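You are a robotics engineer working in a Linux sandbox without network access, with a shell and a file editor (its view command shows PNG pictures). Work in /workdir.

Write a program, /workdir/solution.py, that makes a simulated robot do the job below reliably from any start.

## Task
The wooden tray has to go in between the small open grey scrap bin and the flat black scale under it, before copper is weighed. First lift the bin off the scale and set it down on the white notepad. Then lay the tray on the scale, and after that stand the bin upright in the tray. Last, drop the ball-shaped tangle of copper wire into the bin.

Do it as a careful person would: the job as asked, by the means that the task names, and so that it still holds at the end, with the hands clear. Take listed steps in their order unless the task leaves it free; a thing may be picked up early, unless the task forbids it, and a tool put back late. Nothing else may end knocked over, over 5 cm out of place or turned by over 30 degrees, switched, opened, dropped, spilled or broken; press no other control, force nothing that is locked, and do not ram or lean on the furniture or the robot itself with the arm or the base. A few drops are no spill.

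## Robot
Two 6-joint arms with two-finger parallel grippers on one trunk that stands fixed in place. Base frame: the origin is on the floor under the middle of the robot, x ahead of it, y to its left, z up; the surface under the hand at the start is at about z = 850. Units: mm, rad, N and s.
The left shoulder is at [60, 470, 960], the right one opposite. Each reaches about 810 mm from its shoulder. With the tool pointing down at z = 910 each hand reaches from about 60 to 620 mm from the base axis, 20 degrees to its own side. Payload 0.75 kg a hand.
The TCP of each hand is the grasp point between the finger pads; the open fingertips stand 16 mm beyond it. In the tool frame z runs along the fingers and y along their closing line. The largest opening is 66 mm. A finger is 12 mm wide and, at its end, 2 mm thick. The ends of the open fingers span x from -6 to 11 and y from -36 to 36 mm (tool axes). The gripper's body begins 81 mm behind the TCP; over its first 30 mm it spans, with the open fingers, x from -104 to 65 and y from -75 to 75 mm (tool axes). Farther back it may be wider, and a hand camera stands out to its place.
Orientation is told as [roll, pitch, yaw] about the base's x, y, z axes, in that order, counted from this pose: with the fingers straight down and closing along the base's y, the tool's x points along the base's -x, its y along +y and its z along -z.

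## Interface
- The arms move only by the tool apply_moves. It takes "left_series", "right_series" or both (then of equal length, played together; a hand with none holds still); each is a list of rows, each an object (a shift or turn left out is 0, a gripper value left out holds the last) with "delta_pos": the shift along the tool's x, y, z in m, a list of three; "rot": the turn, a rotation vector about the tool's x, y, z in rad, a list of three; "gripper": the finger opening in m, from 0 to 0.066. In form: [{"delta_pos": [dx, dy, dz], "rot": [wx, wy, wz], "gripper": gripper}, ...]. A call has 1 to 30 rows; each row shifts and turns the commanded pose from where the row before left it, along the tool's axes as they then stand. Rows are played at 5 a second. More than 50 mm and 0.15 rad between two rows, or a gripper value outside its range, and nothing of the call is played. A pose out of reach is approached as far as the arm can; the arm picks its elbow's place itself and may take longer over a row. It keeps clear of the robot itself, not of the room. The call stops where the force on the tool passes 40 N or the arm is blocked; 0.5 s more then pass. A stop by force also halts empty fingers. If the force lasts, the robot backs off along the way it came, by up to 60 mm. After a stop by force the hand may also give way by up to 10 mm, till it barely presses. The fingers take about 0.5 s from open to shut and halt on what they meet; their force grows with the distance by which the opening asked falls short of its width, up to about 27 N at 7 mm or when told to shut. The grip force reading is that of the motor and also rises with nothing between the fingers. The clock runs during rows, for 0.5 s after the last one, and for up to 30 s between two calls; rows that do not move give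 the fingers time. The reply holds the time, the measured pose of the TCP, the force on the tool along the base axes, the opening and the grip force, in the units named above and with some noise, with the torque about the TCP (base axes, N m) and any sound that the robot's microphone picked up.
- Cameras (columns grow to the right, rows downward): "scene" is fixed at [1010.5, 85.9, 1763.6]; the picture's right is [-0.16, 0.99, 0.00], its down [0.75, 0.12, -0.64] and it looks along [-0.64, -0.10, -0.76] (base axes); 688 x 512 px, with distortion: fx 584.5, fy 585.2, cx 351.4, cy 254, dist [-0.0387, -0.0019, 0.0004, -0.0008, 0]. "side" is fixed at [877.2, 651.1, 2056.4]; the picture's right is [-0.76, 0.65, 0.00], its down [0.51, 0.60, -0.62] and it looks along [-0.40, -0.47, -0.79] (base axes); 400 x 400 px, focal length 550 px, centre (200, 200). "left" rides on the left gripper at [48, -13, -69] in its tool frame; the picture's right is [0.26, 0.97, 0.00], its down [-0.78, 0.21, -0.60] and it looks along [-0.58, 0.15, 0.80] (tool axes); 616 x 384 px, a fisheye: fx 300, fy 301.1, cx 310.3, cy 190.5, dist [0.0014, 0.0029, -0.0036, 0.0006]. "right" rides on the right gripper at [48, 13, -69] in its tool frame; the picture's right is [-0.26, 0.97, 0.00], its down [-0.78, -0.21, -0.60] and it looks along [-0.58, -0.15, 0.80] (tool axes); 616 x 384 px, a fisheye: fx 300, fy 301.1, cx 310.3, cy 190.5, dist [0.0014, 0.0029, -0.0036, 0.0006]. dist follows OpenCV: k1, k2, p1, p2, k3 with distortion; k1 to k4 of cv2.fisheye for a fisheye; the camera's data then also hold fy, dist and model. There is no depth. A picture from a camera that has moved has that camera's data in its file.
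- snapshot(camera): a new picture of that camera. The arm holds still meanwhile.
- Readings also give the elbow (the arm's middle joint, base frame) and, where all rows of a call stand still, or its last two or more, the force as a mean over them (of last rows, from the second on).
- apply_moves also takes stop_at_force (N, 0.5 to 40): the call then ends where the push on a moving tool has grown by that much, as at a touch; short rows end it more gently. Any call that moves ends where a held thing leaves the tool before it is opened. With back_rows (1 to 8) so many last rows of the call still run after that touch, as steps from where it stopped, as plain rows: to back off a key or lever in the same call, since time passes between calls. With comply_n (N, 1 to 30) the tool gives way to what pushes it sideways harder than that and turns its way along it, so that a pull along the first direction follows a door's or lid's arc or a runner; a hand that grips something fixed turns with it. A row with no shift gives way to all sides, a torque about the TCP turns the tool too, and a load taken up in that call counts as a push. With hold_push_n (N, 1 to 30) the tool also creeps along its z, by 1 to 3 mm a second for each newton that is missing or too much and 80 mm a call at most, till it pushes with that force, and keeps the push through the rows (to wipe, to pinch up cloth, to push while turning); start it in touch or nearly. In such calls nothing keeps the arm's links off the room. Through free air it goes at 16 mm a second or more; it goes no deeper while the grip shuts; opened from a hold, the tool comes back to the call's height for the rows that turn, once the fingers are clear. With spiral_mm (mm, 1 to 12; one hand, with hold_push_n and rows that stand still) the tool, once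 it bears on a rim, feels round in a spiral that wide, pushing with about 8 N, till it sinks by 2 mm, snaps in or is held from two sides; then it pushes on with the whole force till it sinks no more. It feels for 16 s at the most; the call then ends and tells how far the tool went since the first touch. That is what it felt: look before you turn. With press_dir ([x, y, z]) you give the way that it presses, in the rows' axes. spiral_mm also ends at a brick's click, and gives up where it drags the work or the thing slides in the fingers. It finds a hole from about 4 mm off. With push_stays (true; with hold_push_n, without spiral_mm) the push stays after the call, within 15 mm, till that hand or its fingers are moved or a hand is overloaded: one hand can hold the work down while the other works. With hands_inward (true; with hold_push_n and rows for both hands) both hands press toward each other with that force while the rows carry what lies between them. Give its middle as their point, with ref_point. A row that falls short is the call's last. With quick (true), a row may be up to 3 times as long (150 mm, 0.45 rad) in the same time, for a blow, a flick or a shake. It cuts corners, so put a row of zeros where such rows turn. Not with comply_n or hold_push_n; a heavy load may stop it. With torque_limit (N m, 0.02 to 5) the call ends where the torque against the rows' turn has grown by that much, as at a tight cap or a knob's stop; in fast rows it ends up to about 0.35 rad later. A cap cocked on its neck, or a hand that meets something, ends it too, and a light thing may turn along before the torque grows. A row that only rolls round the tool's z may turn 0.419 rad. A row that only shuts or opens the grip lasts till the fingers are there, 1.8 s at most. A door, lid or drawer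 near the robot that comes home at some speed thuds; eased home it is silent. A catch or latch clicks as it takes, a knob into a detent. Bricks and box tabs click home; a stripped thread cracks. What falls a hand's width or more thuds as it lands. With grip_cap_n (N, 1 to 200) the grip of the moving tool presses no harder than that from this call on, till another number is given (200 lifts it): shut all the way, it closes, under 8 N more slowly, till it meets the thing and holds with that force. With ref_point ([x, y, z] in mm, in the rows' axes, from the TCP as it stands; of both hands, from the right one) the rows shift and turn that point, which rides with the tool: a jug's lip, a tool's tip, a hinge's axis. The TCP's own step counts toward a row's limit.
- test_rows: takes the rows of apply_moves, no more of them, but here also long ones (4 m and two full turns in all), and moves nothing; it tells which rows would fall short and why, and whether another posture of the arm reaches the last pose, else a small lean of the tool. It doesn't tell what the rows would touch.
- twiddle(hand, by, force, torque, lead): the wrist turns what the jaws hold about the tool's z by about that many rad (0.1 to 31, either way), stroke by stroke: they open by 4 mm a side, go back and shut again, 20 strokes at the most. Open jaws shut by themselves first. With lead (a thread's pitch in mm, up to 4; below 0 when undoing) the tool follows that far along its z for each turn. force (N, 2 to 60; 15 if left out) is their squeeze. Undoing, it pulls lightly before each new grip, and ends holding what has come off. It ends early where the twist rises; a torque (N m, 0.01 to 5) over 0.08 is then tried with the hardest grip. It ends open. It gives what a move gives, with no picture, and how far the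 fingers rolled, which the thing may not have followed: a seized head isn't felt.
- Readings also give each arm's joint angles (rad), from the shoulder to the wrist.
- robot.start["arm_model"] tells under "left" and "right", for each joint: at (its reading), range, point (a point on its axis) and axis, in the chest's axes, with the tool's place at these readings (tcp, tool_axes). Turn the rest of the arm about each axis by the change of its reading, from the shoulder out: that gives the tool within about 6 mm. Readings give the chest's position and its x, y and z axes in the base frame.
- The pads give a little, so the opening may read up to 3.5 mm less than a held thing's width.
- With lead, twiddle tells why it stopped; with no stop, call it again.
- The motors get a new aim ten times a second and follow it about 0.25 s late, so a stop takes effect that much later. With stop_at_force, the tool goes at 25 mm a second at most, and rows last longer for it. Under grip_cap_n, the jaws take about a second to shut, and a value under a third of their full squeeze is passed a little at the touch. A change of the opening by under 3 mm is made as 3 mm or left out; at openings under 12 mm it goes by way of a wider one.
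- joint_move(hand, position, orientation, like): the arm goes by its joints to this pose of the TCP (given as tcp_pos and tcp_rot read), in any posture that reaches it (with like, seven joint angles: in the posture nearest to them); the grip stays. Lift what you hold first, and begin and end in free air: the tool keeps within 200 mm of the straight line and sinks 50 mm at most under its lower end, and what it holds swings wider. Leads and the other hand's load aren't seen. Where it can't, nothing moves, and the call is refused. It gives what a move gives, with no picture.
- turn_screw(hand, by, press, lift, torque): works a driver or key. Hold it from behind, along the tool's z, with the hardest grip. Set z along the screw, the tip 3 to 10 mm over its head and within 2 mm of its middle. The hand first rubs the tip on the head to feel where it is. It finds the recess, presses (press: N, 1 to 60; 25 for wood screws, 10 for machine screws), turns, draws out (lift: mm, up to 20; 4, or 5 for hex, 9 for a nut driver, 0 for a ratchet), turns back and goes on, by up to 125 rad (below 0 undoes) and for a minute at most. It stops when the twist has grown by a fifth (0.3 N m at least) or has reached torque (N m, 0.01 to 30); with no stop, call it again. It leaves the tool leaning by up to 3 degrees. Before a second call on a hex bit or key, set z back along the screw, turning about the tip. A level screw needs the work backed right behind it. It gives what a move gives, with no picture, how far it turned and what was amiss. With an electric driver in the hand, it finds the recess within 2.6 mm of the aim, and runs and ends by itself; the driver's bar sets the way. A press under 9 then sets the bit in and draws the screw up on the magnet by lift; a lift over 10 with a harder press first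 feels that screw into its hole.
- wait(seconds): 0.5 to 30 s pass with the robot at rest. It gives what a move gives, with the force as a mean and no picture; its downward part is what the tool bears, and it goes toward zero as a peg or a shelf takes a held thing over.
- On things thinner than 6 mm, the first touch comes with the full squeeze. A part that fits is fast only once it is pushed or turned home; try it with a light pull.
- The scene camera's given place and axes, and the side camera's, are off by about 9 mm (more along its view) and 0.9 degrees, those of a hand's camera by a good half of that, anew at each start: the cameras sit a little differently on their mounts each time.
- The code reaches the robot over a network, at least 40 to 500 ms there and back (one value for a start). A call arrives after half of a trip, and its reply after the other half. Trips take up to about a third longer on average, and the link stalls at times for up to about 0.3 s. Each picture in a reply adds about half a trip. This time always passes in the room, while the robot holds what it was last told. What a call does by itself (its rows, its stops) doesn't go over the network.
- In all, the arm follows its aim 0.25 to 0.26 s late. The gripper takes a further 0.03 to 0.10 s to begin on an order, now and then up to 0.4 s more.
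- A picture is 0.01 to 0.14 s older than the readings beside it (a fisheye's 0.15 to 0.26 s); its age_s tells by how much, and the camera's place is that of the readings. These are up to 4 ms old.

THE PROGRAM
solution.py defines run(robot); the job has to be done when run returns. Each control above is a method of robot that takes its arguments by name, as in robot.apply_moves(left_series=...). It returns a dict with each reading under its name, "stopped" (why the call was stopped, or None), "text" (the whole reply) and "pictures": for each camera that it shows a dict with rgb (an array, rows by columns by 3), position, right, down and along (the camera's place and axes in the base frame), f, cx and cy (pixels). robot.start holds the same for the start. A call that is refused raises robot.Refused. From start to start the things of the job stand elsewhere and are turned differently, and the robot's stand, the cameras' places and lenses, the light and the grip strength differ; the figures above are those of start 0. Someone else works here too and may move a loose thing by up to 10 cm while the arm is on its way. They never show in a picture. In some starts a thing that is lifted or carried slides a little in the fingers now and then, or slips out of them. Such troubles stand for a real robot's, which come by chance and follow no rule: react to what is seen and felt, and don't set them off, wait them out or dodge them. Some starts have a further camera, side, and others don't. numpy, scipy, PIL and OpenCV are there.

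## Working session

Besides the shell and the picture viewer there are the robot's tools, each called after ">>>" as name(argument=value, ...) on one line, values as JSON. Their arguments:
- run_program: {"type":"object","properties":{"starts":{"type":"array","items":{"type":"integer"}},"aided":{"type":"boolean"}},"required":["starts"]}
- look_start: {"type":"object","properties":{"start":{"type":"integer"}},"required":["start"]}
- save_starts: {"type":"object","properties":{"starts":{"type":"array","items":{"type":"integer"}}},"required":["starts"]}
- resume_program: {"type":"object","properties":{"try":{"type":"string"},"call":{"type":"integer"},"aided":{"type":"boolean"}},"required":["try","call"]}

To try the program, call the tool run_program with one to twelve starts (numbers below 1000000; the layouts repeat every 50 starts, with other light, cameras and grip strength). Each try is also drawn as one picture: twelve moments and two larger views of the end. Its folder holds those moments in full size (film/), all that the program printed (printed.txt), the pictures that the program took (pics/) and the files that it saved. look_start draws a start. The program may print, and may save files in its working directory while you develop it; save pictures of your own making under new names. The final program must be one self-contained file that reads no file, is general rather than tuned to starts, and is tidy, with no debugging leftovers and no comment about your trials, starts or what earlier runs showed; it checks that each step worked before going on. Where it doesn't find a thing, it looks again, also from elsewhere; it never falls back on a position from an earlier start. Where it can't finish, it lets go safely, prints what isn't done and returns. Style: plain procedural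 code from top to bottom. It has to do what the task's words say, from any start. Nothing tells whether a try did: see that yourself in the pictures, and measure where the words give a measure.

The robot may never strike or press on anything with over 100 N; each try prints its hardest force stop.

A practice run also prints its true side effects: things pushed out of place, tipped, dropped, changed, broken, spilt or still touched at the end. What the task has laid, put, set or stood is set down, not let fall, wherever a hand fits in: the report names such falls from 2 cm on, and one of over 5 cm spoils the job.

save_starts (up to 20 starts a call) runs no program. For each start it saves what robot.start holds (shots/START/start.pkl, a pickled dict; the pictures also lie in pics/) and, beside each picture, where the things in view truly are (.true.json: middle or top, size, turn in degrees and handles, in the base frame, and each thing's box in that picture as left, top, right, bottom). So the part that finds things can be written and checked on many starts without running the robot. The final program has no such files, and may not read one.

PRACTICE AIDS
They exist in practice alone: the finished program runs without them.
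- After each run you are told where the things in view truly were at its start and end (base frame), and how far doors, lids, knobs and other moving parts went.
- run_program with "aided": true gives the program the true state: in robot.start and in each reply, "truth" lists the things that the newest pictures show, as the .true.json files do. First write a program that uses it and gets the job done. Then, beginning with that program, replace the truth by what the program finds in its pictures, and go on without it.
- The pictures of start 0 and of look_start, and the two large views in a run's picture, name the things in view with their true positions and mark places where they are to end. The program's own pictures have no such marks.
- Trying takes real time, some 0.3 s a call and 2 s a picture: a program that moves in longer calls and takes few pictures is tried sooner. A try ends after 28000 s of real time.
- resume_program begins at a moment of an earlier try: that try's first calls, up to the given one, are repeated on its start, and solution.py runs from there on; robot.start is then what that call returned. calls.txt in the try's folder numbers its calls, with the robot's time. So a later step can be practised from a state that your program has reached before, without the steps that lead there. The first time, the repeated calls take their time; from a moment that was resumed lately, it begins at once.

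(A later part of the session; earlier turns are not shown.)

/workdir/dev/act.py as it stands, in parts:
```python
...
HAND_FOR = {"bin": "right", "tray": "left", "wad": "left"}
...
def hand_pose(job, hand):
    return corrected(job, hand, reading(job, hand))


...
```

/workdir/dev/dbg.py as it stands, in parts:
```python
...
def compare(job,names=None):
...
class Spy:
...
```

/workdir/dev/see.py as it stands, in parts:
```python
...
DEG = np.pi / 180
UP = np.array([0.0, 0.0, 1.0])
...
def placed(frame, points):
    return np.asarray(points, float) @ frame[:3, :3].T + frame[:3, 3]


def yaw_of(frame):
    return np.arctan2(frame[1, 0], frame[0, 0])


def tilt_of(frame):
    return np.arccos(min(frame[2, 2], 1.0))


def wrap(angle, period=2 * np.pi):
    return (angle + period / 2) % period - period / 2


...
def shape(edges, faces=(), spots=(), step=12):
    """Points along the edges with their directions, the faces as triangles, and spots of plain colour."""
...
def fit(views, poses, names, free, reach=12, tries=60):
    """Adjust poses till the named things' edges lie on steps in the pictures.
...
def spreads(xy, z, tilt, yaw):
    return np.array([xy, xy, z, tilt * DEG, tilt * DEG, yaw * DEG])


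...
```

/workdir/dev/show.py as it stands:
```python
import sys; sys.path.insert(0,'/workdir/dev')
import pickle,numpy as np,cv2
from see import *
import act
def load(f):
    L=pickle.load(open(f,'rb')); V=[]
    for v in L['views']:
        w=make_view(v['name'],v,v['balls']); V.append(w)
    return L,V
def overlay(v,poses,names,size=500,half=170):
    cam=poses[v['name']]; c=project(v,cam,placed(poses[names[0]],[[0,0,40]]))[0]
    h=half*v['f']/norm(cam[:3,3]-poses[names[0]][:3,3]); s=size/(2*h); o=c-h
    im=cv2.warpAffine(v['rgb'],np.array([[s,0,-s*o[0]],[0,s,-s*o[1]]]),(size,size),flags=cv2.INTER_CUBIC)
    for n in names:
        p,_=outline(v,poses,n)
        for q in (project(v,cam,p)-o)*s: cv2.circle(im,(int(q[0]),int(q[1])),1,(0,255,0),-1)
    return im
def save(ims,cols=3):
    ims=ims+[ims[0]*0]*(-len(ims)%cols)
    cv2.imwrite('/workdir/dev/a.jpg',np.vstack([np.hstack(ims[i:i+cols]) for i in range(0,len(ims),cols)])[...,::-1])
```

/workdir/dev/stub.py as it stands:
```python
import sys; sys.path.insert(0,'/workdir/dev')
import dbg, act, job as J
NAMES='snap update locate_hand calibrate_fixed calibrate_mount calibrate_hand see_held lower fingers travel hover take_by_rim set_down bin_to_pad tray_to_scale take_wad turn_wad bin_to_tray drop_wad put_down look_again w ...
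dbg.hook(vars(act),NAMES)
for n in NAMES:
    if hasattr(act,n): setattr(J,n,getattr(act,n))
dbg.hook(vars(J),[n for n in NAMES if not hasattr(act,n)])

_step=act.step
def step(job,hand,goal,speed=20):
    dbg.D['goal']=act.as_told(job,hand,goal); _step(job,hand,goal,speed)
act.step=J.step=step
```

View /workdir/runs/023_start7/film.png

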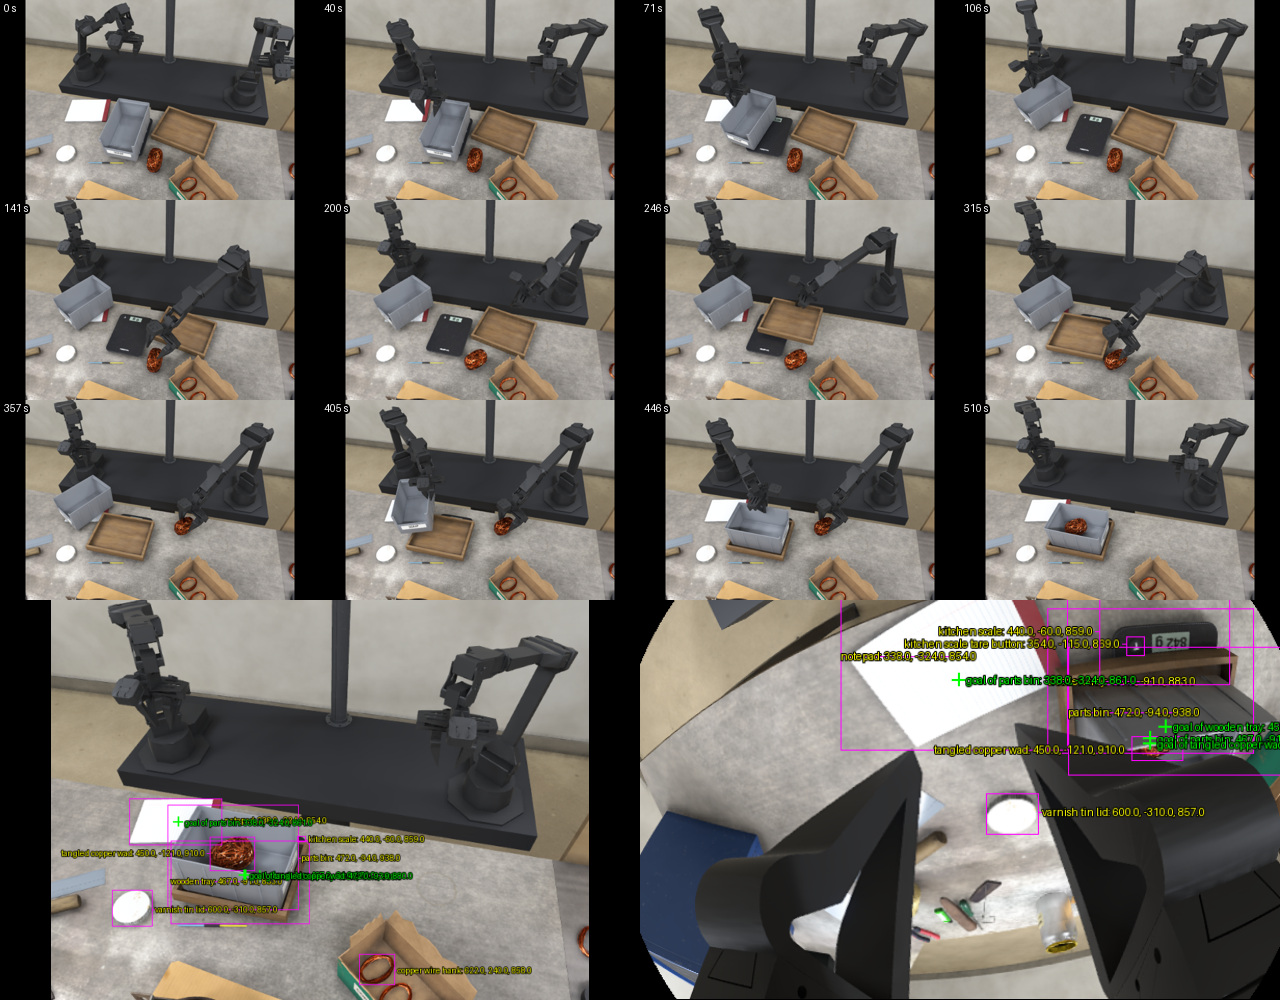

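```bash
cd /workdir; cat > solution.py <<'E'
import sys; sys.path.insert(0,'/workdir/dev')
from stub import *
def run(robot):
    robot=dbg.Spy(robot); robot.start=dict(robot.start,pictures={k:v for k,v in robot.start['pictures'].items() if k!='side'})
    J.run(robot)
E
cp solution.py dev/mono_stub.py
```

```text
(no output)
```

>>> run_program(starts=[8,10,11,12,18,22], aided=true)

```text
start 8: the program ran to its end; ended at 483 s after 309 calls; force stops 0; side effects: none; picture: runs/024_start8/film.png
truly, at the start (base frame, mm): parts bin middle [460.0, 40.0, 931.0], turned 90.0 degrees; notepad middle [394.0, -165.0, 854.0], turned 101.0 degrees; wooden tray middle [389.0, 364.0, 865.0], turned 75.0 degrees; kitchen scale pan top [458.0, 40.0, 868.0], turned -90.0 degrees; wooden tray top [389.0, 364.0, 858.0], turned 75.0 degrees; tangled copper wad middle [640.0, 161.0, 886.0], turned 19.0 degrees; parts bin top [460.0, 40.0, 873.0], turned 90.0 degrees; kitchen scale middle [440.0, 40.0, 859.0], turned -90.0 degrees; steel rule middle [624.0, -464.0, 851.0], turned 122.0 degrees
truly, at the end (base frame, mm): parts bin middle [467.0, 32.0, 938.0], turned 180.0 degrees; notepad middle [394.0, -165.0, 854.0], turned 101.0 degrees; wooden tray middle [468.0, 29.0, 883.0], turned 89.0 degrees; kitchen scale pan top [458.0, 40.0, 868.0], turned -90.0 degrees; wooden tray top [468.0, 29.0, 876.0], turned 89.0 degrees; tangled copper wad middle [485.0, 101.0, 910.0], turned 163.0 degrees; parts bin top [467.0, 32.0, 880.0], turned 180.0 degrees; kitchen scale tare button middle [354.0, -15.0, 869.0], slid to -0.0 (shut 0.0, open 2.0); kitchen scale middle [440.0, 40.0, 859.0], turned -90.0 degrees; varnish tin lid middle [600.0, -210.0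, 857.0], turned 90.0 degrees; copper wire hank middle [622.0, 340.0, 858.0], turned 42.0 degrees
truly, parts that move: kitchen scale tare button slides from 0 (shut) to 2 (open) mm: -0 at the start, -0 to -0 on the way, -0 at the end; small red pliers handle turns from 0 (shut) to 32 (open) degrees: 0 at the start, 0 to 0 on the way, 0 at the end
Trouble: the left arm stopped in row 5 (left hand): the held thing left the tool; the commanded pose is now the measured one
The job is done.

start 10: the program ran to its end; ended at 366 s after 264 calls; force stops 0; side effects: none; picture: runs/024_start10/film.png
truly, at the start (base frame, mm): parts bin middle [460.0, 40.0, 931.0], turned 90.0 degrees; notepad middle [341.0, -243.0, 854.0], turned -157.0 degrees; wooden tray middle [383.0, 373.0, 865.0], turned 74.0 degrees; kitchen scale pan top [458.0, 40.0, 868.0], turned -90.0 degrees; wooden tray top [383.0, 373.0, 858.0], turned 73.0 degrees; tangled copper wad middle [604.0, 176.0, 886.0], turned 83.0 degrees; parts bin top [460.0, 40.0, 873.0], turned 90.0 degrees; kitchen scale middle [440.0, 40.0, 859.0], turned -90.0 degrees; steel rule middle [624.0, -464.0, 851.0], turned 122.0 degrees
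truly, at the end (base frame, mm): parts bin middle [470.0, 8.0, 938.0], turned 178.0 degrees; notepad middle [341.0, -243.0, 854.0], turned -157.0 degrees; wooden tray middle [472.0, 11.0, 883.0], turned 90.0 degrees; kitchen scale pan top [458.0, 40.0, 868.0], turned -90.0 degrees; wooden tray top [472.0, 11.0, 876.0], turned 90.0 degrees; tangled copper wad middle [452.0, 51.0, 916.0], turned 58.0 degrees; parts bin top [470.0, 8.0, 880.0], turned 178.0 degrees; kitchen scale tare button middle [354.0, -15.0, 869.0], slid to -0.0 (shut 0.0, open 2.0); kitchen scale middle [440.0, 40.0, 859.0], turned -90.0 degrees; varnish tin lid middle [600.0, -210.0, 857.0], turned 90.0 degrees; copper wire hank middle [622.0, 340.0, 858.0], turned 42.0 degrees; green scrap carton middle [674.0, 404.0, 915.0], turned 51.0 degrees; steel rule middle [624.0, -464.0, 851.0], turned 122.0 degrees
truly, parts that move: kitchen scale tare button slides from 0 (shut) to 2 (open) mm: 1.1 at the start, -0 to 1.1 on the way, -0 at the end; small red pliers handle turns from 0 (shut) to 32 (open) degrees: 0 at the start, 0 to 0 on the way, 0 at the end
The job is done.

start 11: the program ran to its end; ended at 307 s after 250 calls; force stops 0; side effects: none; picture: runs/024_start11/film.png
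truly, at the start (base frame, mm): parts bin middle [460.0, -60.0, 931.0], turned 90.0 degrees; notepad middle [367.0, -311.0, 854.0], turned 79.0 degrees; wooden tray middle [370.0, 203.0, 865.0], turned 15.0 degrees; kitchen scale pan top [458.0, -60.0, 868.0], turned -90.0 degrees; wooden tray top [370.0, 203.0, 858.0], turned 15.0 degrees; tangled copper wad middle [603.0, 87.0, 886.0], turned 77.0 degrees; parts bin top [460.0, -60.0, 873.0], turned 90.0 degrees; kitchen scale middle [440.0, -60.0, 859.0], turned -90.0 degrees; kettle base plug middle [271.0, 800.0, 990.0], turned 90.0 degrees; copper wire hank middle [470.0, 680.0, 855.0], turned 69.0 degrees
truly, at the end (base frame, mm): parts bin middle [470.0, -75.0, 938.0], turned -176.0 degrees; notepad middle [367.0, -311.0, 854.0], turned 79.0 degrees; wooden tray middle [470.0, -74.0, 883.0], turned -85.0 degrees; kitchen scale pan top [463.0, -64.0, 868.0], turned -85.0 degrees; wooden tray top [470.0, -74.0, 876.0], turned -85.0 degrees; tangled copper wad middle [488.0, -41.0, 916.0], turned 57.0 degrees; parts bin top [470.0, -75.0, 880.0], turned -176.0 degrees; kitchen scale tare button middle [364.0, -127.0, 869.0], slid to -0.0 (shut 0.0, open 2.0); kitchen scale middle [445.0, -66.0, 859.0], turned -85.0 degrees; varnish tin lid middle [600.0, -310.0, 857.0], turned 90.0 degrees; copper wire hank middle [621.0, 240.0, 858.0], turned 42.0 degrees
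truly, parts that move: kitchen scale tare button slides from 0 (shut) to 2 (open) mm: -0 at the start, -0 to -0 on the way, -0 at the end; small red pliers handle turns from 0 (shut) to 32 (open) degrees: 0 at the start, 0 to 0 on the way, 0 at the end
The job is done.

start 12: the program ran to its end; ended at 339 s after 263 calls; force stops 0; side effects: none; picture: runs/024_start12/film.png
truly, at the start (base frame, mm): parts bin middle [460.0, 40.0, 931.0], turned 90.0 degrees; notepad middle [392.0, -219.0, 854.0], turned 101.0 degrees; wooden tray middle [410.0, 280.0, 865.0], turned -90.0 degrees; kitchen scale pan top [458.0, 40.0, 868.0], turned -90.0 degrees; wooden tray top [410.0, 280.0, 858.0], turned -90.0 degrees; tangled copper wad middle [609.0, 186.0, 886.0], turned -77.0 degrees; parts bin top [460.0, 40.0, 873.0], turned 90.0 degrees; kitchen scale middle [440.0, 40.0, 859.0], turned -90.0 degrees; steel rule middle [624.0, -464.0, 851.0], turned 122.0 degrees
truly, at the end (base frame, mm): parts bin middle [462.0, 17.0, 938.0], turned 179.0 degrees; notepad middle [392.0, -219.0, 854.0], turned 101.0 degrees; wooden tray middle [469.0, 17.0, 883.0], turned -90.0 degrees; kitchen scale pan top [458.0, 40.0, 868.0], turned -90.0 degrees; wooden tray top [469.0, 17.0, 876.0], turned -90.0 degrees; tangled copper wad middle [435.0, 81.0, 930.0], turned -127.0 degrees; parts bin top [462.0, 17.0, 880.0], turned 179.0 degrees; kitchen scale tare button middle [354.0, -15.0, 869.0], slid to -0.0 (shut 0.0, open 2.0); kitchen scale middle [440.0, 40.0, 859.0], turned -90.0 degrees; varnish tin lid middle [600.0, -210.0, 857.0], turned 90.0 degrees; copper wire hank middle [622.0, 340.0, 858.0], turned 42.0 degrees; green scrap carton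 middle [674.0, 404.0, 915.0], turned 51.0 degrees
truly, parts that move: kitchen scale tare button slides from 0 (shut) to 2 (open) mm: 1.1 at the start, -0 to 1.3 on the way, -0 at the end; small red pliers handle turns from 0 (shut) to 32 (open) degrees: 0 at the start, 0 to 0 on the way, 0 at the end
The job is done.

start 18: the program ran to its end; ended at 378 s after 314 calls; force stops 0; side effects: none; picture: runs/024_start18/film.png
truly, at the start (base frame, mm): parts bin middle [510.0, 40.0, 931.0], turned 90.0 degrees; notepad middle [452.0, -251.0, 854.0], turned 163.0 degrees; wooden tray middle [421.0, 397.0, 865.0], turned -74.0 degrees; kitchen scale pan top [508.0, 40.0, 868.0], turned -90.0 degrees; wooden tray top [421.0, 397.0, 858.0], turned -74.0 degrees; tangled copper wad middle [670.0, 170.0, 886.0], turned 90.0 degrees; parts bin top [510.0, 40.0, 873.0], turned 90.0 degrees; kitchen scale middle [490.0, 40.0, 859.0], turned -90.0 degrees
truly, at the end (base frame, mm): parts bin middle [519.0, 16.0, 938.0], turned -179.0 degrees; notepad middle [452.0, -251.0, 854.0], turned 163.0 degrees; wooden tray middle [519.0, 17.0, 883.0], turned -90.0 degrees; kitchen scale pan top [508.0, 40.0, 868.0], turned -90.0 degrees; wooden tray top [519.0, 17.0, 876.0], turned -90.0 degrees; tangled copper wad middle [542.0, 54.0, 929.0], turned 62.0 degrees; parts bin top [519.0, 16.0, 880.0], turned -179.0 degrees; kitchen scale middle [490.0, 40.0, 859.0], turned -90.0 degrees; kitchen scale tare button middle [404.0, -15.0, 869.0], slid to -0.0 (shut 0.0, open 2.0); copper wire hank middle [672.0, 340.0, 858.0], turned 42.0 degrees; spliced lead middle [650.0, -20.0, 853.0], turned 102.0 degrees; green scrap carton middle [724.0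, 404.0, 915.0], turned 51.0 degrees; copper wire hank middle [723.0, 384.0, 858.0], turned 51.0 degrees
truly, parts that move: kitchen scale tare button slides from 0 (shut) to 2 (open) mm: -0 at the start, -0 to -0 on the way, -0 at the end; small red pliers handle turns from 0 (shut) to 32 (open) degrees: 0 at the start, 0 to 0 on the way, 0 at the end
Trouble: the left hand does not get to its place
Trouble: the left hand does not get to its place
Trouble: the left hand does not get to its place
Trouble: the left hand does not get to its place
Trouble: the left hand does not get to its place
Trouble: the left hand does not get to its place
Trouble: the left hand does not get to its place
Trouble: the left hand does not get to its place
Trouble: the left hand does not get to its place
Trouble: the left hand does not get to its place
Trouble: the left hand does not get to its place
Trouble: the left hand does not get to its place
Trouble: the left hand does not get to its place
Trouble: the left hand does not get to its place
Trouble: the left hand does not get to its place
Trouble: the left hand does not get to its place
Trouble: the left hand does not get to its place
Not done: None

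start 22: the program ran to its end; ended at 324 s after 257 calls; force stops 0; side effects: none; picture: runs/024_start22/film.png
truly, at the start (base frame, mm): parts bin middle [460.0, -10.0, 931.0], turned 90.0 degrees; notepad middle [366.0, -316.0, 854.0], turned -146.0 degrees; wooden tray middle [395.0, 230.0, 865.0], turned 180.0 degrees; kitchen scale pan top [458.0, -10.0, 868.0], turned -90.0 degrees; wooden tray top [395.0, 230.0, 858.0], turned 180.0 degrees; tangled copper wad middle [628.0, 159.0, 886.0], turned 92.0 degrees; parts bin top [460.0, -10.0, 873.0], turned 90.0 degrees; kitchen scale middle [440.0, -10.0, 859.0], turned -90.0 degrees
truly, at the end (base frame, mm): parts bin middle [468.0, -12.0, 938.0], turned 180.0 degrees; notepad middle [366.0, -316.0, 854.0], turned -146.0 degrees; wooden tray middle [471.0, -9.0, 883.0], turned 90.0 degrees; wooden tray top [471.0, -9.0, 876.0], turned 90.0 degrees; tangled copper wad middle [486.0, 14.0, 916.0], turned 49.0 degrees; parts bin top [468.0, -12.0, 880.0], turned 180.0 degrees; kitchen scale tare button middle [354.0, -65.0, 869.0], slid to -0.0 (shut 0.0, open 2.0); varnish tin lid middle [600.0, -260.0, 857.0], turned 90.0 degrees; copper wire hank middle [622.0, 290.0, 858.0], turned 42.0 degrees; kitchen scale middle [440.0, -10.0, 859.0], turned -90.0 degrees; green scrap carton middle [674.0, 354.0, 915.0], turned 51.0 degrees
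truly, parts that move: kitchen scale tare button slides from 0 (shut) to 2 (open) mm: -0 at the start, -0 to -0 on the way, -0 at the end; small red pliers handle turns from 0 (shut) to 32 (open) degrees: 0 at the start, 0 to 0 on the way, 0 at the end
The job is done.
```

```bash
cd /workdir; python3 dev/sumlog.py runs/024_*
```

```text
024_start10 btp tts take btt drop | F 29 21 | err upd 4.1 tray 84 hand 7.7 78 see 8.2 bin 36
024_start11 btp tts take *kitchen scale [ 5. -6.  0.]#173 btt *kitchen scale tare button [ 10. -12.   0.]#178 drop | F 32 108 | err upd 3.8 bin 248 hand 8.4 71 see 5.1 bin 216
024_start12 btp tts take btt drop | F 27 32 | err upd 5.0 bin 261 hand 8.9 148 see 12.3 bin 214
024_start18 btp tts take btt drop !#246 drop !#251 drop !#256 drop !#260 drop !#264 drop | F 31 22 | err upd 8.0 bin 260 hand 8.7 139 see 5.9 bin 200
024_start22 btp tts take btt drop | F 27 30 | err upd 4.7 tray 255 hand 6.5 146 see 4.2 tray 93
024_start8 btp turn tts !#125 tts take btt drop | F 29 21 | err upd 6.7 bin 230 hand 3.0 17 see 8.7 bin 241
```

```bash
cd /workdir; f(){ cut -c1-150 | grep -v '^> see_held\|snap\|^< fingers'; }; echo 18; sed -n '/^> drop_wad/,/#251 /p' runs/024_start18/dbg.txt | f | head -24; echo 11;  sed -n '/^> take_wad/,/^> bin_to_tray/p' runs/024_start11/dbg.txt | f | sed -n '8,44p'
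```

```text
18
> drop_wad
> travel left [ 521.4   52.2 1060.1] 1060.0814628162066
  #242 t297.7 l n4 [421.4 376.4 956.7] [  0.6 -52.9 -15. ] cmd [ 1.3 -0.3 73.7] miss [  0.    0.7 -35.8] p-12.3 g60.0/32 F[  1  -3 -12]
  #243 t299.4 l n5 [ 424.8  377.6 1053.3] [ -1.2 -52.7 -13.9] cmd [-0.  -1.  99.6] miss [ 3.4  2.2 -3. ] p-12.1 g60.0/32 F[  2  -2 -11]
  #244 t300.4 l n5 [ 425.2  377.6 1053.9] [ -1.3 -52.3 -13.9] cmd [  31.3 -107.9  -11. ] miss [-28.5 107.3  -0.3] p-3.4 g60.0/32 F[-11   2  -8]
  #245 t301.5 l n9 [ 428.8  363.9 1052. ] [ -1.1 -51.8 -15.6] cmd [  57.7 -214.6   -0.6] miss [-53.8 200.9  -3.1] p-2.5 g60.0/33 F[-10   4  -7]
  #246 t302.5 l n12 [ 433.6  347.8 1053.2] [ -1.2 -51.5 -17.6] cmd [  82.7 -308.     3.3] miss [-77.8 291.9  -2.8] p-3.2 g60.0/32 F[-10   4  -7]
! travel Trouble('the left hand does not get to its place')
! drop_wad Trouble('the left hand does not get to its place')
> travel right [ 290. -310. 1130.]
< update True  | bin [521.3   6.8 934. ] y90.8 t0.3 (e [-3.6 -1.6 -3.9] -1 T0)
< update True  | tray [523.6   9.9 881.2] y90.2 t0.1 (e [-1.3 -0.5 -1.8] -0 T0)
> drop_wad
> travel left [ 520.9   51.5 1059.2] 1059.2405915026393
  #249 t305.9 l n5 [ 440.6  326.8 1051.6] [ -1.5 -50.7 -20.1] cmd [ 25.7 -97.1  -0.2] miss [-19.2  77.3  -2.4] p-3.0 g60.0/32 F[-11   5  -8]
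  #250 t306.9 l n7 [ 446.1  309.3 1050. ] [ -1.3 -50.1 -22.3] cmd [  44.9 -174.4    1.5] miss [-39.1 156.8  -4.7] p-2.4 g60.0/32 F[-11   5  -7]
  #251 t307.9 l n10 [ 453.1  291.1 1050. ] [ -1.7 -49.5 -24. ] cmd [  64.7 -253.8    4.6] miss [-57.5 235.6  -5.3] p-3.0 g60.0/33 F[-10   6  -7]
> drop_wad
> travel left [ 520.3   51.2 1058.6] 1058.585172929233
  #254 t311.2 l n4 [ 460.7  267.4 1049.7] [ -1.4 -48.8 -26.7] cmd [ 18.9 -78.6   0.9] miss [-11.5  55.1  -2.1] p-2.1 g60.0/32 F[-11   8  -7]
  #255 t312.4 l n6 [ 468.7  241.4 1049.5] [ -1.6 -48.1 -29.1] cmd [  30.3 -133.5    3.2] miss [-22.2 107.5  -3.8] p-1.8 g60.0/32 F[-12   7  -7]
  #256 t313.6 l n8 [ 477.9  209.1 1051.8] [ -1.5 -47.3 -32.1] cmd [  40.9 -185.9    5.3] miss [-31.7 153.6  -3. ] p-2.2 g60.0/32 F[-12   8  -7]
! travel Trouble('the left hand does not get to its place')
! drop_wad Trouble('the left hand does not get to its place')
11
  #141 t170.8 l n5 [602.4  77.7 976. ] [  0.2 -54.8 -13.8] cmd [ 80.9 -55.8 -41.7] miss [-2.1 -4.4  0.5] p1.3 g65.8/0 F[-16  14   0]
  #142 t171.9 l n3 [606.5  79.  950.4] [ -0.4 -55.8 -13.4] cmd [ -0.2   5.  -33.6] miss [ 2.4 -2.   2.9] p1.0 g65.8/0 F[ 2 -5  6]
< update True  | wad [615.   90.1 886. ] y171.0 t0.0 (e [ 0.2 -0.9  0.1] -0 T0)
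< hand left True [8.  5.5 1.3] [0.3 0.3 0.5] by [ 3.  -5.2  2. ]
  #146 t174.3 l n2 [602.8  86.6 938.9] [ -0.7 -55.4 -14.3] cmd [-5.2  6.7 21.1] miss [ 1.3  0.6 -1.8] p-9.3 g65.8/0 F[ 18 -17  -4]
> lower left [609.5  91.4 892. ] 0 8
  #147 t175.8 l n5 [602.2  89.  930.6] [ -0.3 -55.5 -14. ] cmd [ -2.8   0.7 -39.9] miss [0.7 3.  3.7] p0.8 g65.8/0 F[ 3 -4  5]
  #148 t177.4 l n5 [601.7  86.8 918. ] [ -0.2 -55.4 -14. ] cmd [ -0.7  -3.  -12. ] miss [ 0.2  0.8 -0.6] p0.6 g65.8/0 F[ 4 -3  5]
  #149 t178.9 l n5 [600.8  84.7 905.5] [  0.1 -55.  -14.9] cmd [ -0.3  -0.8 -12. ] miss [-0.6 -1.3 -0.5] p1.5 g65.8/0 F[ 2 -2  6]
  #150 t180.3 l n4 [601.4  84.6 898.3] [ -1.4 -55.8 -13.3] cmd [  0.6   1.3 -10.8] miss [ 0.  -1.4  3.6] p1.8 g65.7/0 F[ 4 -5  6]
  #151 t181.6 l n3 [601.7  84.6 897.8] [ -2.2 -55.8 -12.6] cmd [-0.   1.4 -4. ] miss [ 0.3 -1.4  3.5] p1.9 g65.9/1 F[ 2 -4  6]
  #152 t182.7 l n3 [602.2  84.7 898.3] [ -1.  -56.  -14.1] cmd [ 0.9  0.2 -1.1] miss [ 0.8 -1.3  4.5] p3.8 g65.9/0 F[-5  4  8]
  #153 t184.0 l n3 [602.7  84.5 898. ] [ -0.6 -55.8 -13.8] cmd [ 1.4 -0.8  1.1] miss [ 1.3 -1.5  3.7] p4.3 g65.8/0 F[-13  13   7]
  #154 t185.2 l n3 [602.9  84.9 897.7] [ -0.8 -56.  -13.5] cmd [-2.7  2.7 -7.1] miss [ 1.5 -1.1  3.7] p3.4 g66.0/1 F[ 10 -11   9]
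  #155 t186.3 l n3 [602.6  86.8 895.9] [ -1.9 -55.5 -12.3] cmd [-1.5  1.1 -4. ] miss [1.2 0.8 2.2] p3.5 g65.9/0 F[ 12 -12  10]
  #156 t187.5 l n3 [603.   87.8 895.1] [ -0.5 -55.5 -14. ] cmd [-1.2 -0.8 -4. ] miss [1.6 1.8 3.2] p3.9 g65.7/0 F[ 13 -12  10]
  #157 t188.6 l n3 [603.   87.6 895.5] [  0.  -55.7 -14.5] cmd [-1.6 -1.8 -4. ] miss [1.6 1.6 4.4] p6.9 g65.7/0 F[ 7 -4 13]
  #158 t189.8 l n3 [602.8  87.6 895.3] [ -0.5 -55.7 -14. ] cmd [-1.6 -1.6 -4. ] miss [1.4 1.6 3.8] p8.2 g65.5/0 F[ 6 -1 15]
  #159 t190.7 l n1 [599.7  88.4 897.3] [ -0.2 -54.2 -14.2] cmd [-0.  0. 20.] miss [ -3.1   0.8 -18. ] p3.7 g65.8/0 F[-1  5  8]
< lower 4.5512873241984835
> fingers left 0
  #160 t192.2 l n4 [599.2  87.5 897.5] [  0.8 -54.  -15.5] cmd [0. 0. 0.] miss [-0.5 -0.9  0.2] p3.5 g59.9/32 F[-4  8  7]
  #161 t193.6 l n4 [595.4  85.3 902.7] [  3.8 -52.8 -19.1] cmd [ 2.8 -2.5 54.9] miss [ -3.8  -2.2 -14.8] p-10.7 g59.9/33 F[ -1   2 -10]
  #162 t194.7 l n3 [595.8  84.9 917.5] [  1.1 -53.7 -16.2] cmd [ 3.8  2.3 14.8] miss [-3.4 -2.7  0. ] p-10.2 g59.9/33 F[ -2   1 -10]
  #163 t196.1 l n4 [600.   89.4 940.2] [  1.4 -58.6 -15.6] cmd [-0.8  3.6 15.8] miss [2.5 3.2 0.2] p-10.9 g59.9/33 F[ 18 -17  -6]
  #164 t197.5 l n4 [599.6  88.6 962.6] [  1.  -64.2 -15.8] cmd [-0.7 -2.  22.4] miss [0.3 1.2 0. ] p-11.2 g59.9/33 F[ 17 -17  -7]
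  #165 t199.0 l n5 [566.2 103.6 965.1] [  0.4 -64.4 -15.8] cmd [-32.5  16.8   0. ] miss [-0.9 -1.8  2.5] p-11.1 g59.9/33 F[ 16 -14  -7]
  #166 t200.7 l n5 [534.8 122.1 963.9] [  0.3 -64.4 -15.1] cmd [-31.5  18.7  -2.3] miss [ 0.1 -0.2  1.1] p-11.3 g59.9/33 F[ 11 -10  -8]
  #167 t202.2 l n5 [503.  139.4 963.6] [  1.7 -64.1 -16.3] cmd [-32.9  17.6  -1.9] miss [0.6 0.1 0.6] p-10.1 g59.9/33 F[ 13 -12  -6]
  #168 t203.8 l n5 [469.8 156.2 966.1] [  0.6 -64.5 -15.7] cmd [-32.9  16.9  -0.5] miss [-0.3 -0.1  3. ] p-11.0 g59.9/33 F[ 13 -12  -6]
  #169 t205.3 l n5 [436.8 173.  964. ] [  0.8 -64.1 -15.8] cmd [-32.1  17.   -2.8] miss [-0.9 -0.2  0.7] p-11.1 g59.9/33 F[ 11 -12  -6]
  #170 t206.9 l n5 [405.4 190.9 964.9] [  1.  -64.4 -16. ] cmd [-31.4  17.2  -0.5] miss [0.  0.7 1.4] p-11.4 g59.9/33 F[ 12 -12  -6]
  #171 t208.5 l n5 [374.4 207.1 965.6] [  1.  -64.7 -16. ] cmd [-32.3  16.3  -1.3] miss [ 1.3 -0.1  2. ] p-11.8 g59.9/33 F[ 11 -11  -6]
  #172 t209.8 l n4 [371.7 206.2 944.6] [  0.4 -59.6 -15.5] cmd [  1.9  -3.7 -29.4] miss [-2.1 -1.1  2.4] p-1.5 g59.9/33 F[-9  9  0]
  #173 t211.2 l n4 [373.6 207.3 918.2] [  0.1 -54.2 -15.1] cmd [  1.6   1.5 -25.9] miss [ 0.3 -0.4 -0.5] p-1.7 g59.9/33 F[-9 10  0]
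> travel right [ 290. -310. 1130.]
* moved kitchen scale [ 5. -6.  0.]
```

```bash
cd /workdir/dev; python3 - <<'E'
import pickle,glob,numpy as np
for f in sorted(glob.glob('/workdir/runs/024_start18/look2[3-6]*.pkl')):
    L=pickle.load(open(f,'rb')); r=L['job']['reply']; print(L['n'],r['left_tcp_pos'],np.degrees(r['left_tcp_rot']).round(),np.degrees(r['left_joint angles']).round())
s=pickle.load(open('/workdir/shots/18/start.pkl','rb')); print(np.degrees(s['arm_model']['left']['range']).round().tolist())
for d in ('021_start37','023_start20','024_start8','024_start10'):
  for f in sorted(glob.glob('/workdir/runs/%s/look*.pkl'%d))[-2:-1]:
    L=pickle.load(open(f,'rb')); r=L['job']['reply']; print(d,L['n'],r['left_tcp_pos'],np.degrees(r['left_tcp_rot']).round(),np.degrees(r['left_joint angles']).round())
E
grep -h -m3 -i 'short\|reach' ../runs/024_start18/calls.txt | cut -c1-300; sed -n '245,246p' ../runs/024_start18/calls.txt | cut -c1-300
```

```text
231 [421.5, 375.7, 928.9] [  0. -53. -14.] [  15.  -10.    0.  146. -175.    9.  175.]
241 [421.4, 375.7, 928.7] [  0. -53. -14.] [  15.  -10.    0.  146. -175.    9.  175.]
248 [434.2, 346.6, 1053.4] [ -1. -52. -18.] [  17.  -21.    0.  127. -176.  -22.  176.]
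253 [453.4, 290.8, 1050.3] [ -2. -50. -24.] [  23.  -12.    0.  119. -175.  -24.  175.]
258 [478.1, 208.9, 1052.1] [ -1. -47. -32.] [  31.   -1.    0.  105. -175.  -29.  175.]
262 [490.9, 150.1, 1053.0] [ -2. -46. -37.] [  36.    8.    0.   93. -176.  -33.  175.]
266 [502.8, 104.3, 1053.7] [ -2. -45. -40.] [  39.   15.    0.   82. -175.  -38.  175.]
[[-175.0, 175.0], [-104.0, 70.0], [0.0, 0.0], [2.0, 178.0], [-175.0, 175.0], [-105.0, 126.0], [-175.0, 175.0]]
021_start37 279 [445.4, 232.0, 914.4] [  1. -54. -44.] [  25.    6.    0.  131.  121.   17. -134.]
023_start20 297 [383.7, 317.2, 923.8] [  2. -42.  -5.] [ 38.  -9.   0. 139. -61.  28.  85.]
024_start8 286 [390.6, 359.6, 911.6] [  2. -39. -35.] [ 11. -10.   0. 142.  50.  17. -68.]
024_start10 241 [389.5, 369.8, 915.0] [ -1. -28. -16.] [ 16. -10.   0. 136.   3.  26.  -2.]
245 301.5 s apply_moves
246 302.5 s apply_moves
```

```bash
cd /workdir/dev; cat > t20.py <<'E'
from show import *
import glob,dbg,re
from multiprocessing import Pool
def G_of(d):
    L=pickle.load(open(sorted(glob.glob(d+'/look*.pkl'))[1],'rb')); dbg.D.pop('G',None); dbg.D['truth']=L['truth']; dbg.compare(L['job']); return dbg.D['G']
def err(G,F,T,n):
    c,y,t=dbg.tp(T[n],n); F=G@F; return np.append(placed(F,dbg.MID[n]*UP)-c,[wrap(yaw_of(F)/DEG-y,180),tilt_of(F)/DEG-t])
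def one(d):
    G=G_of(d); R=[]; txt=open(d+'/dbg.txt').read()
    for n,k in re.findall(r'> see_held (\w+)\n  snap (\d+)',txt):
        L,V=load(d+'/look%03d.pkl'%int(k)); job=L['job']; hand=act.HAND_FOR[n]
        if job['reply'][hand+'_grip_width']<1: continue
        now=act.hand_pose(job,hand); P=dict(job['poses'],**{n:now@inv(job['grips'][n]),hand:now@job['mount'][hand]}); o=[]
        w=(now[:3,3],spreads(5,8,6,3))
        for views,free in((V[:1],{n:w}),([V[0],V[-1]],{n:w,hand:(now[:3,3],spreads(3,1,1.5,1.5))}),([V[0],V[-1]],{n:w,hand:(now[:3,3],spreads(3,2,1.5,1.5))}),(V[:1],{n:(now[:3,3],spreads(4,2,6,3))}),(V[:-1],{n:w}),(V,{n:w,hand:(now[:3,3],spreads(3,2,1.5,1.5))})):
            Q,m=fit(views,P,[n],free,24,200); o.append(err(G,Q[n],L['truth'],n))
        R.append((d[14:],k,n,np.array(o)))
    return R
if __name__=='__main__':
    R=sum(Pool(2).map(one,sorted(glob.glob('/workdir/runs/02[34]_*'))),[]); pickle.dump(R,open('held.pkl','wb'))
    for n in('bin','tray'):
      for run in('023','024'):
        E=np.array([r[3] for r in R if r[2]==n and r[0].startswith(run)]); print(n,run,len(E))
        for i in range(E.shape[1]): print(' ',i,E[:,i].mean(0),np.sqrt((E[:,i]**2).mean(0)),np.abs(E[:,i]).max(0))
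E
export OMP_NUM_THREADS=1 OPENBLAS_NUM_THREADS=1; time python3 t20.py
```

```text
bin 023 70
  0 [-0.3 -0.2 -0.3 -0.1  0.3] [1.7 1.5 2.4 0.5 0.8] [4.4 4.5 6.2 1.3 2.6]
  1 [-0.4 -0.1 -0.3 -0.1  0.1] [0.9 1.1 1.6 0.4 0.7] [2.1 3.2 4.4 1.  1.8]
  2 [-0.3  0.  -0.2 -0.1  0.1] [1.  1.1 1.6 0.4 0.7] [2.4 3.8 4.6 1.  1.8]
  3 [-0.   0.4  1.  -0.   0.3] [2.2 2.3 6.6 0.7 1.1] [13.6 12.5 43.8  3.9  3.6]
  4 [-0.2  0.1 -0.1 -0.   0. ] [1.1 1.  1.5 0.4 0.5] [2.6 3.3 4.2 1.3 1.4]
  5 [-0.2  0.1 -0.1 -0.   0. ] [1.  0.9 1.4 0.4 0.5] [2.5 2.2 4.2 1.2 1.4]
bin 024 62
  0 [-0.5 -0.6 -0.3 -0.2  0.2] [2.2 1.5 3.3 0.5 0.7] [6.4 4.5 9.6 1.9 2.3]
  1 [-0.9 -0.2 -0.9 -0.1  0.1] [1.8 1.1 2.2 0.5 0.6] [4.4 2.7 6.3 1.  1.1]
  2 [-0.8 -0.2 -0.8 -0.1  0.1] [1.7 1.  2.2 0.5 0.6] [4.6 2.7 6.9 1.  1.2]
  3 [-0.4 -0.7 -0.2 -0.2  0.1] [2.2 1.5 3.1 0.5 0.7] [6.2 4.3 9.5 2.  2.3]
  4 [-0.5 -0.6 -0.3 -0.2  0.2] [2.2 1.5 3.3 0.5 0.7] [6.4 4.5 9.6 1.9 2.3]
  5 [-0.8 -0.2 -0.8 -0.1  0.1] [1.7 1.  2.2 0.5 0.6] [4.6 2.7 6.9 1.  1.2]
tray 023 40
  0 [-0.7 -0.1 -1.1  0.1  0. ] [1.2 0.7 1.5 0.3 0.4] [2.7 1.7 3.4 0.7 0.7]
  1 [-0.5  0.1 -0.7  0.1  0. ] [0.8 0.5 1.1 0.3 0.3] [2.1 1.2 3.  0.6 0.6]
  2 [-0.5  0.1 -0.7  0.1  0. ] [0.8 0.5 1.  0.3 0.3] [2.  1.1 2.3 0.6 0.6]
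  3 [-0.3  0.1 -0.5  0.1  0. ] [0.8 0.6 1.3 0.3 0.4] [2.  2.4 4.5 0.6 0.7]
  4 [-0.1  0.1 -0.3  0.1  0. ] [0.5 0.4 0.5 0.3 0.3] [1.4 0.9 1.4 0.6 0.7]
  5 [-0.1  0.1 -0.4  0.1  0. ] [0.5 0.4 0.6 0.3 0.3] [1.3 0.9 1.4 0.6 0.6]
tray 024 34
  0 [-1.5  0.3 -2.2  0.   0.1] [1.7 0.9 2.4 0.3 0.4] [2.9 1.8 3.7 0.6 0.7]
  1 [-1.7  0.5 -2.5  0.   0.2] [2.1 1.3 2.9 0.3 0.4] [4.7 3.4 5.5 0.6 0.8]
  2 [-1.6  0.4 -2.4  0.   0.1] [1.9 1.1 2.6 0.3 0.4] [3.9 2.5 4.8 0.6 0.7]
  3 [-1.4  0.3 -2.1  0.   0.1] [1.7 0.9 2.4 0.3 0.4] [2.8 1.8 3.6 0.5 0.7]
  4 [-1.5  0.3 -2.2  0.   0.1] [1.7 0.9 2.4 0.3 0.4] [2.9 1.8 3.7 0.6 0.7]
  5 [-1.6  0.4 -2.4  0.   0.1] [1.9 1.1 2.6 0.3 0.4] [3.9 2.5 4.8 0.6 0.7]
real	1m5.387s
user	1m57.161s
sys	0m1.607s
```

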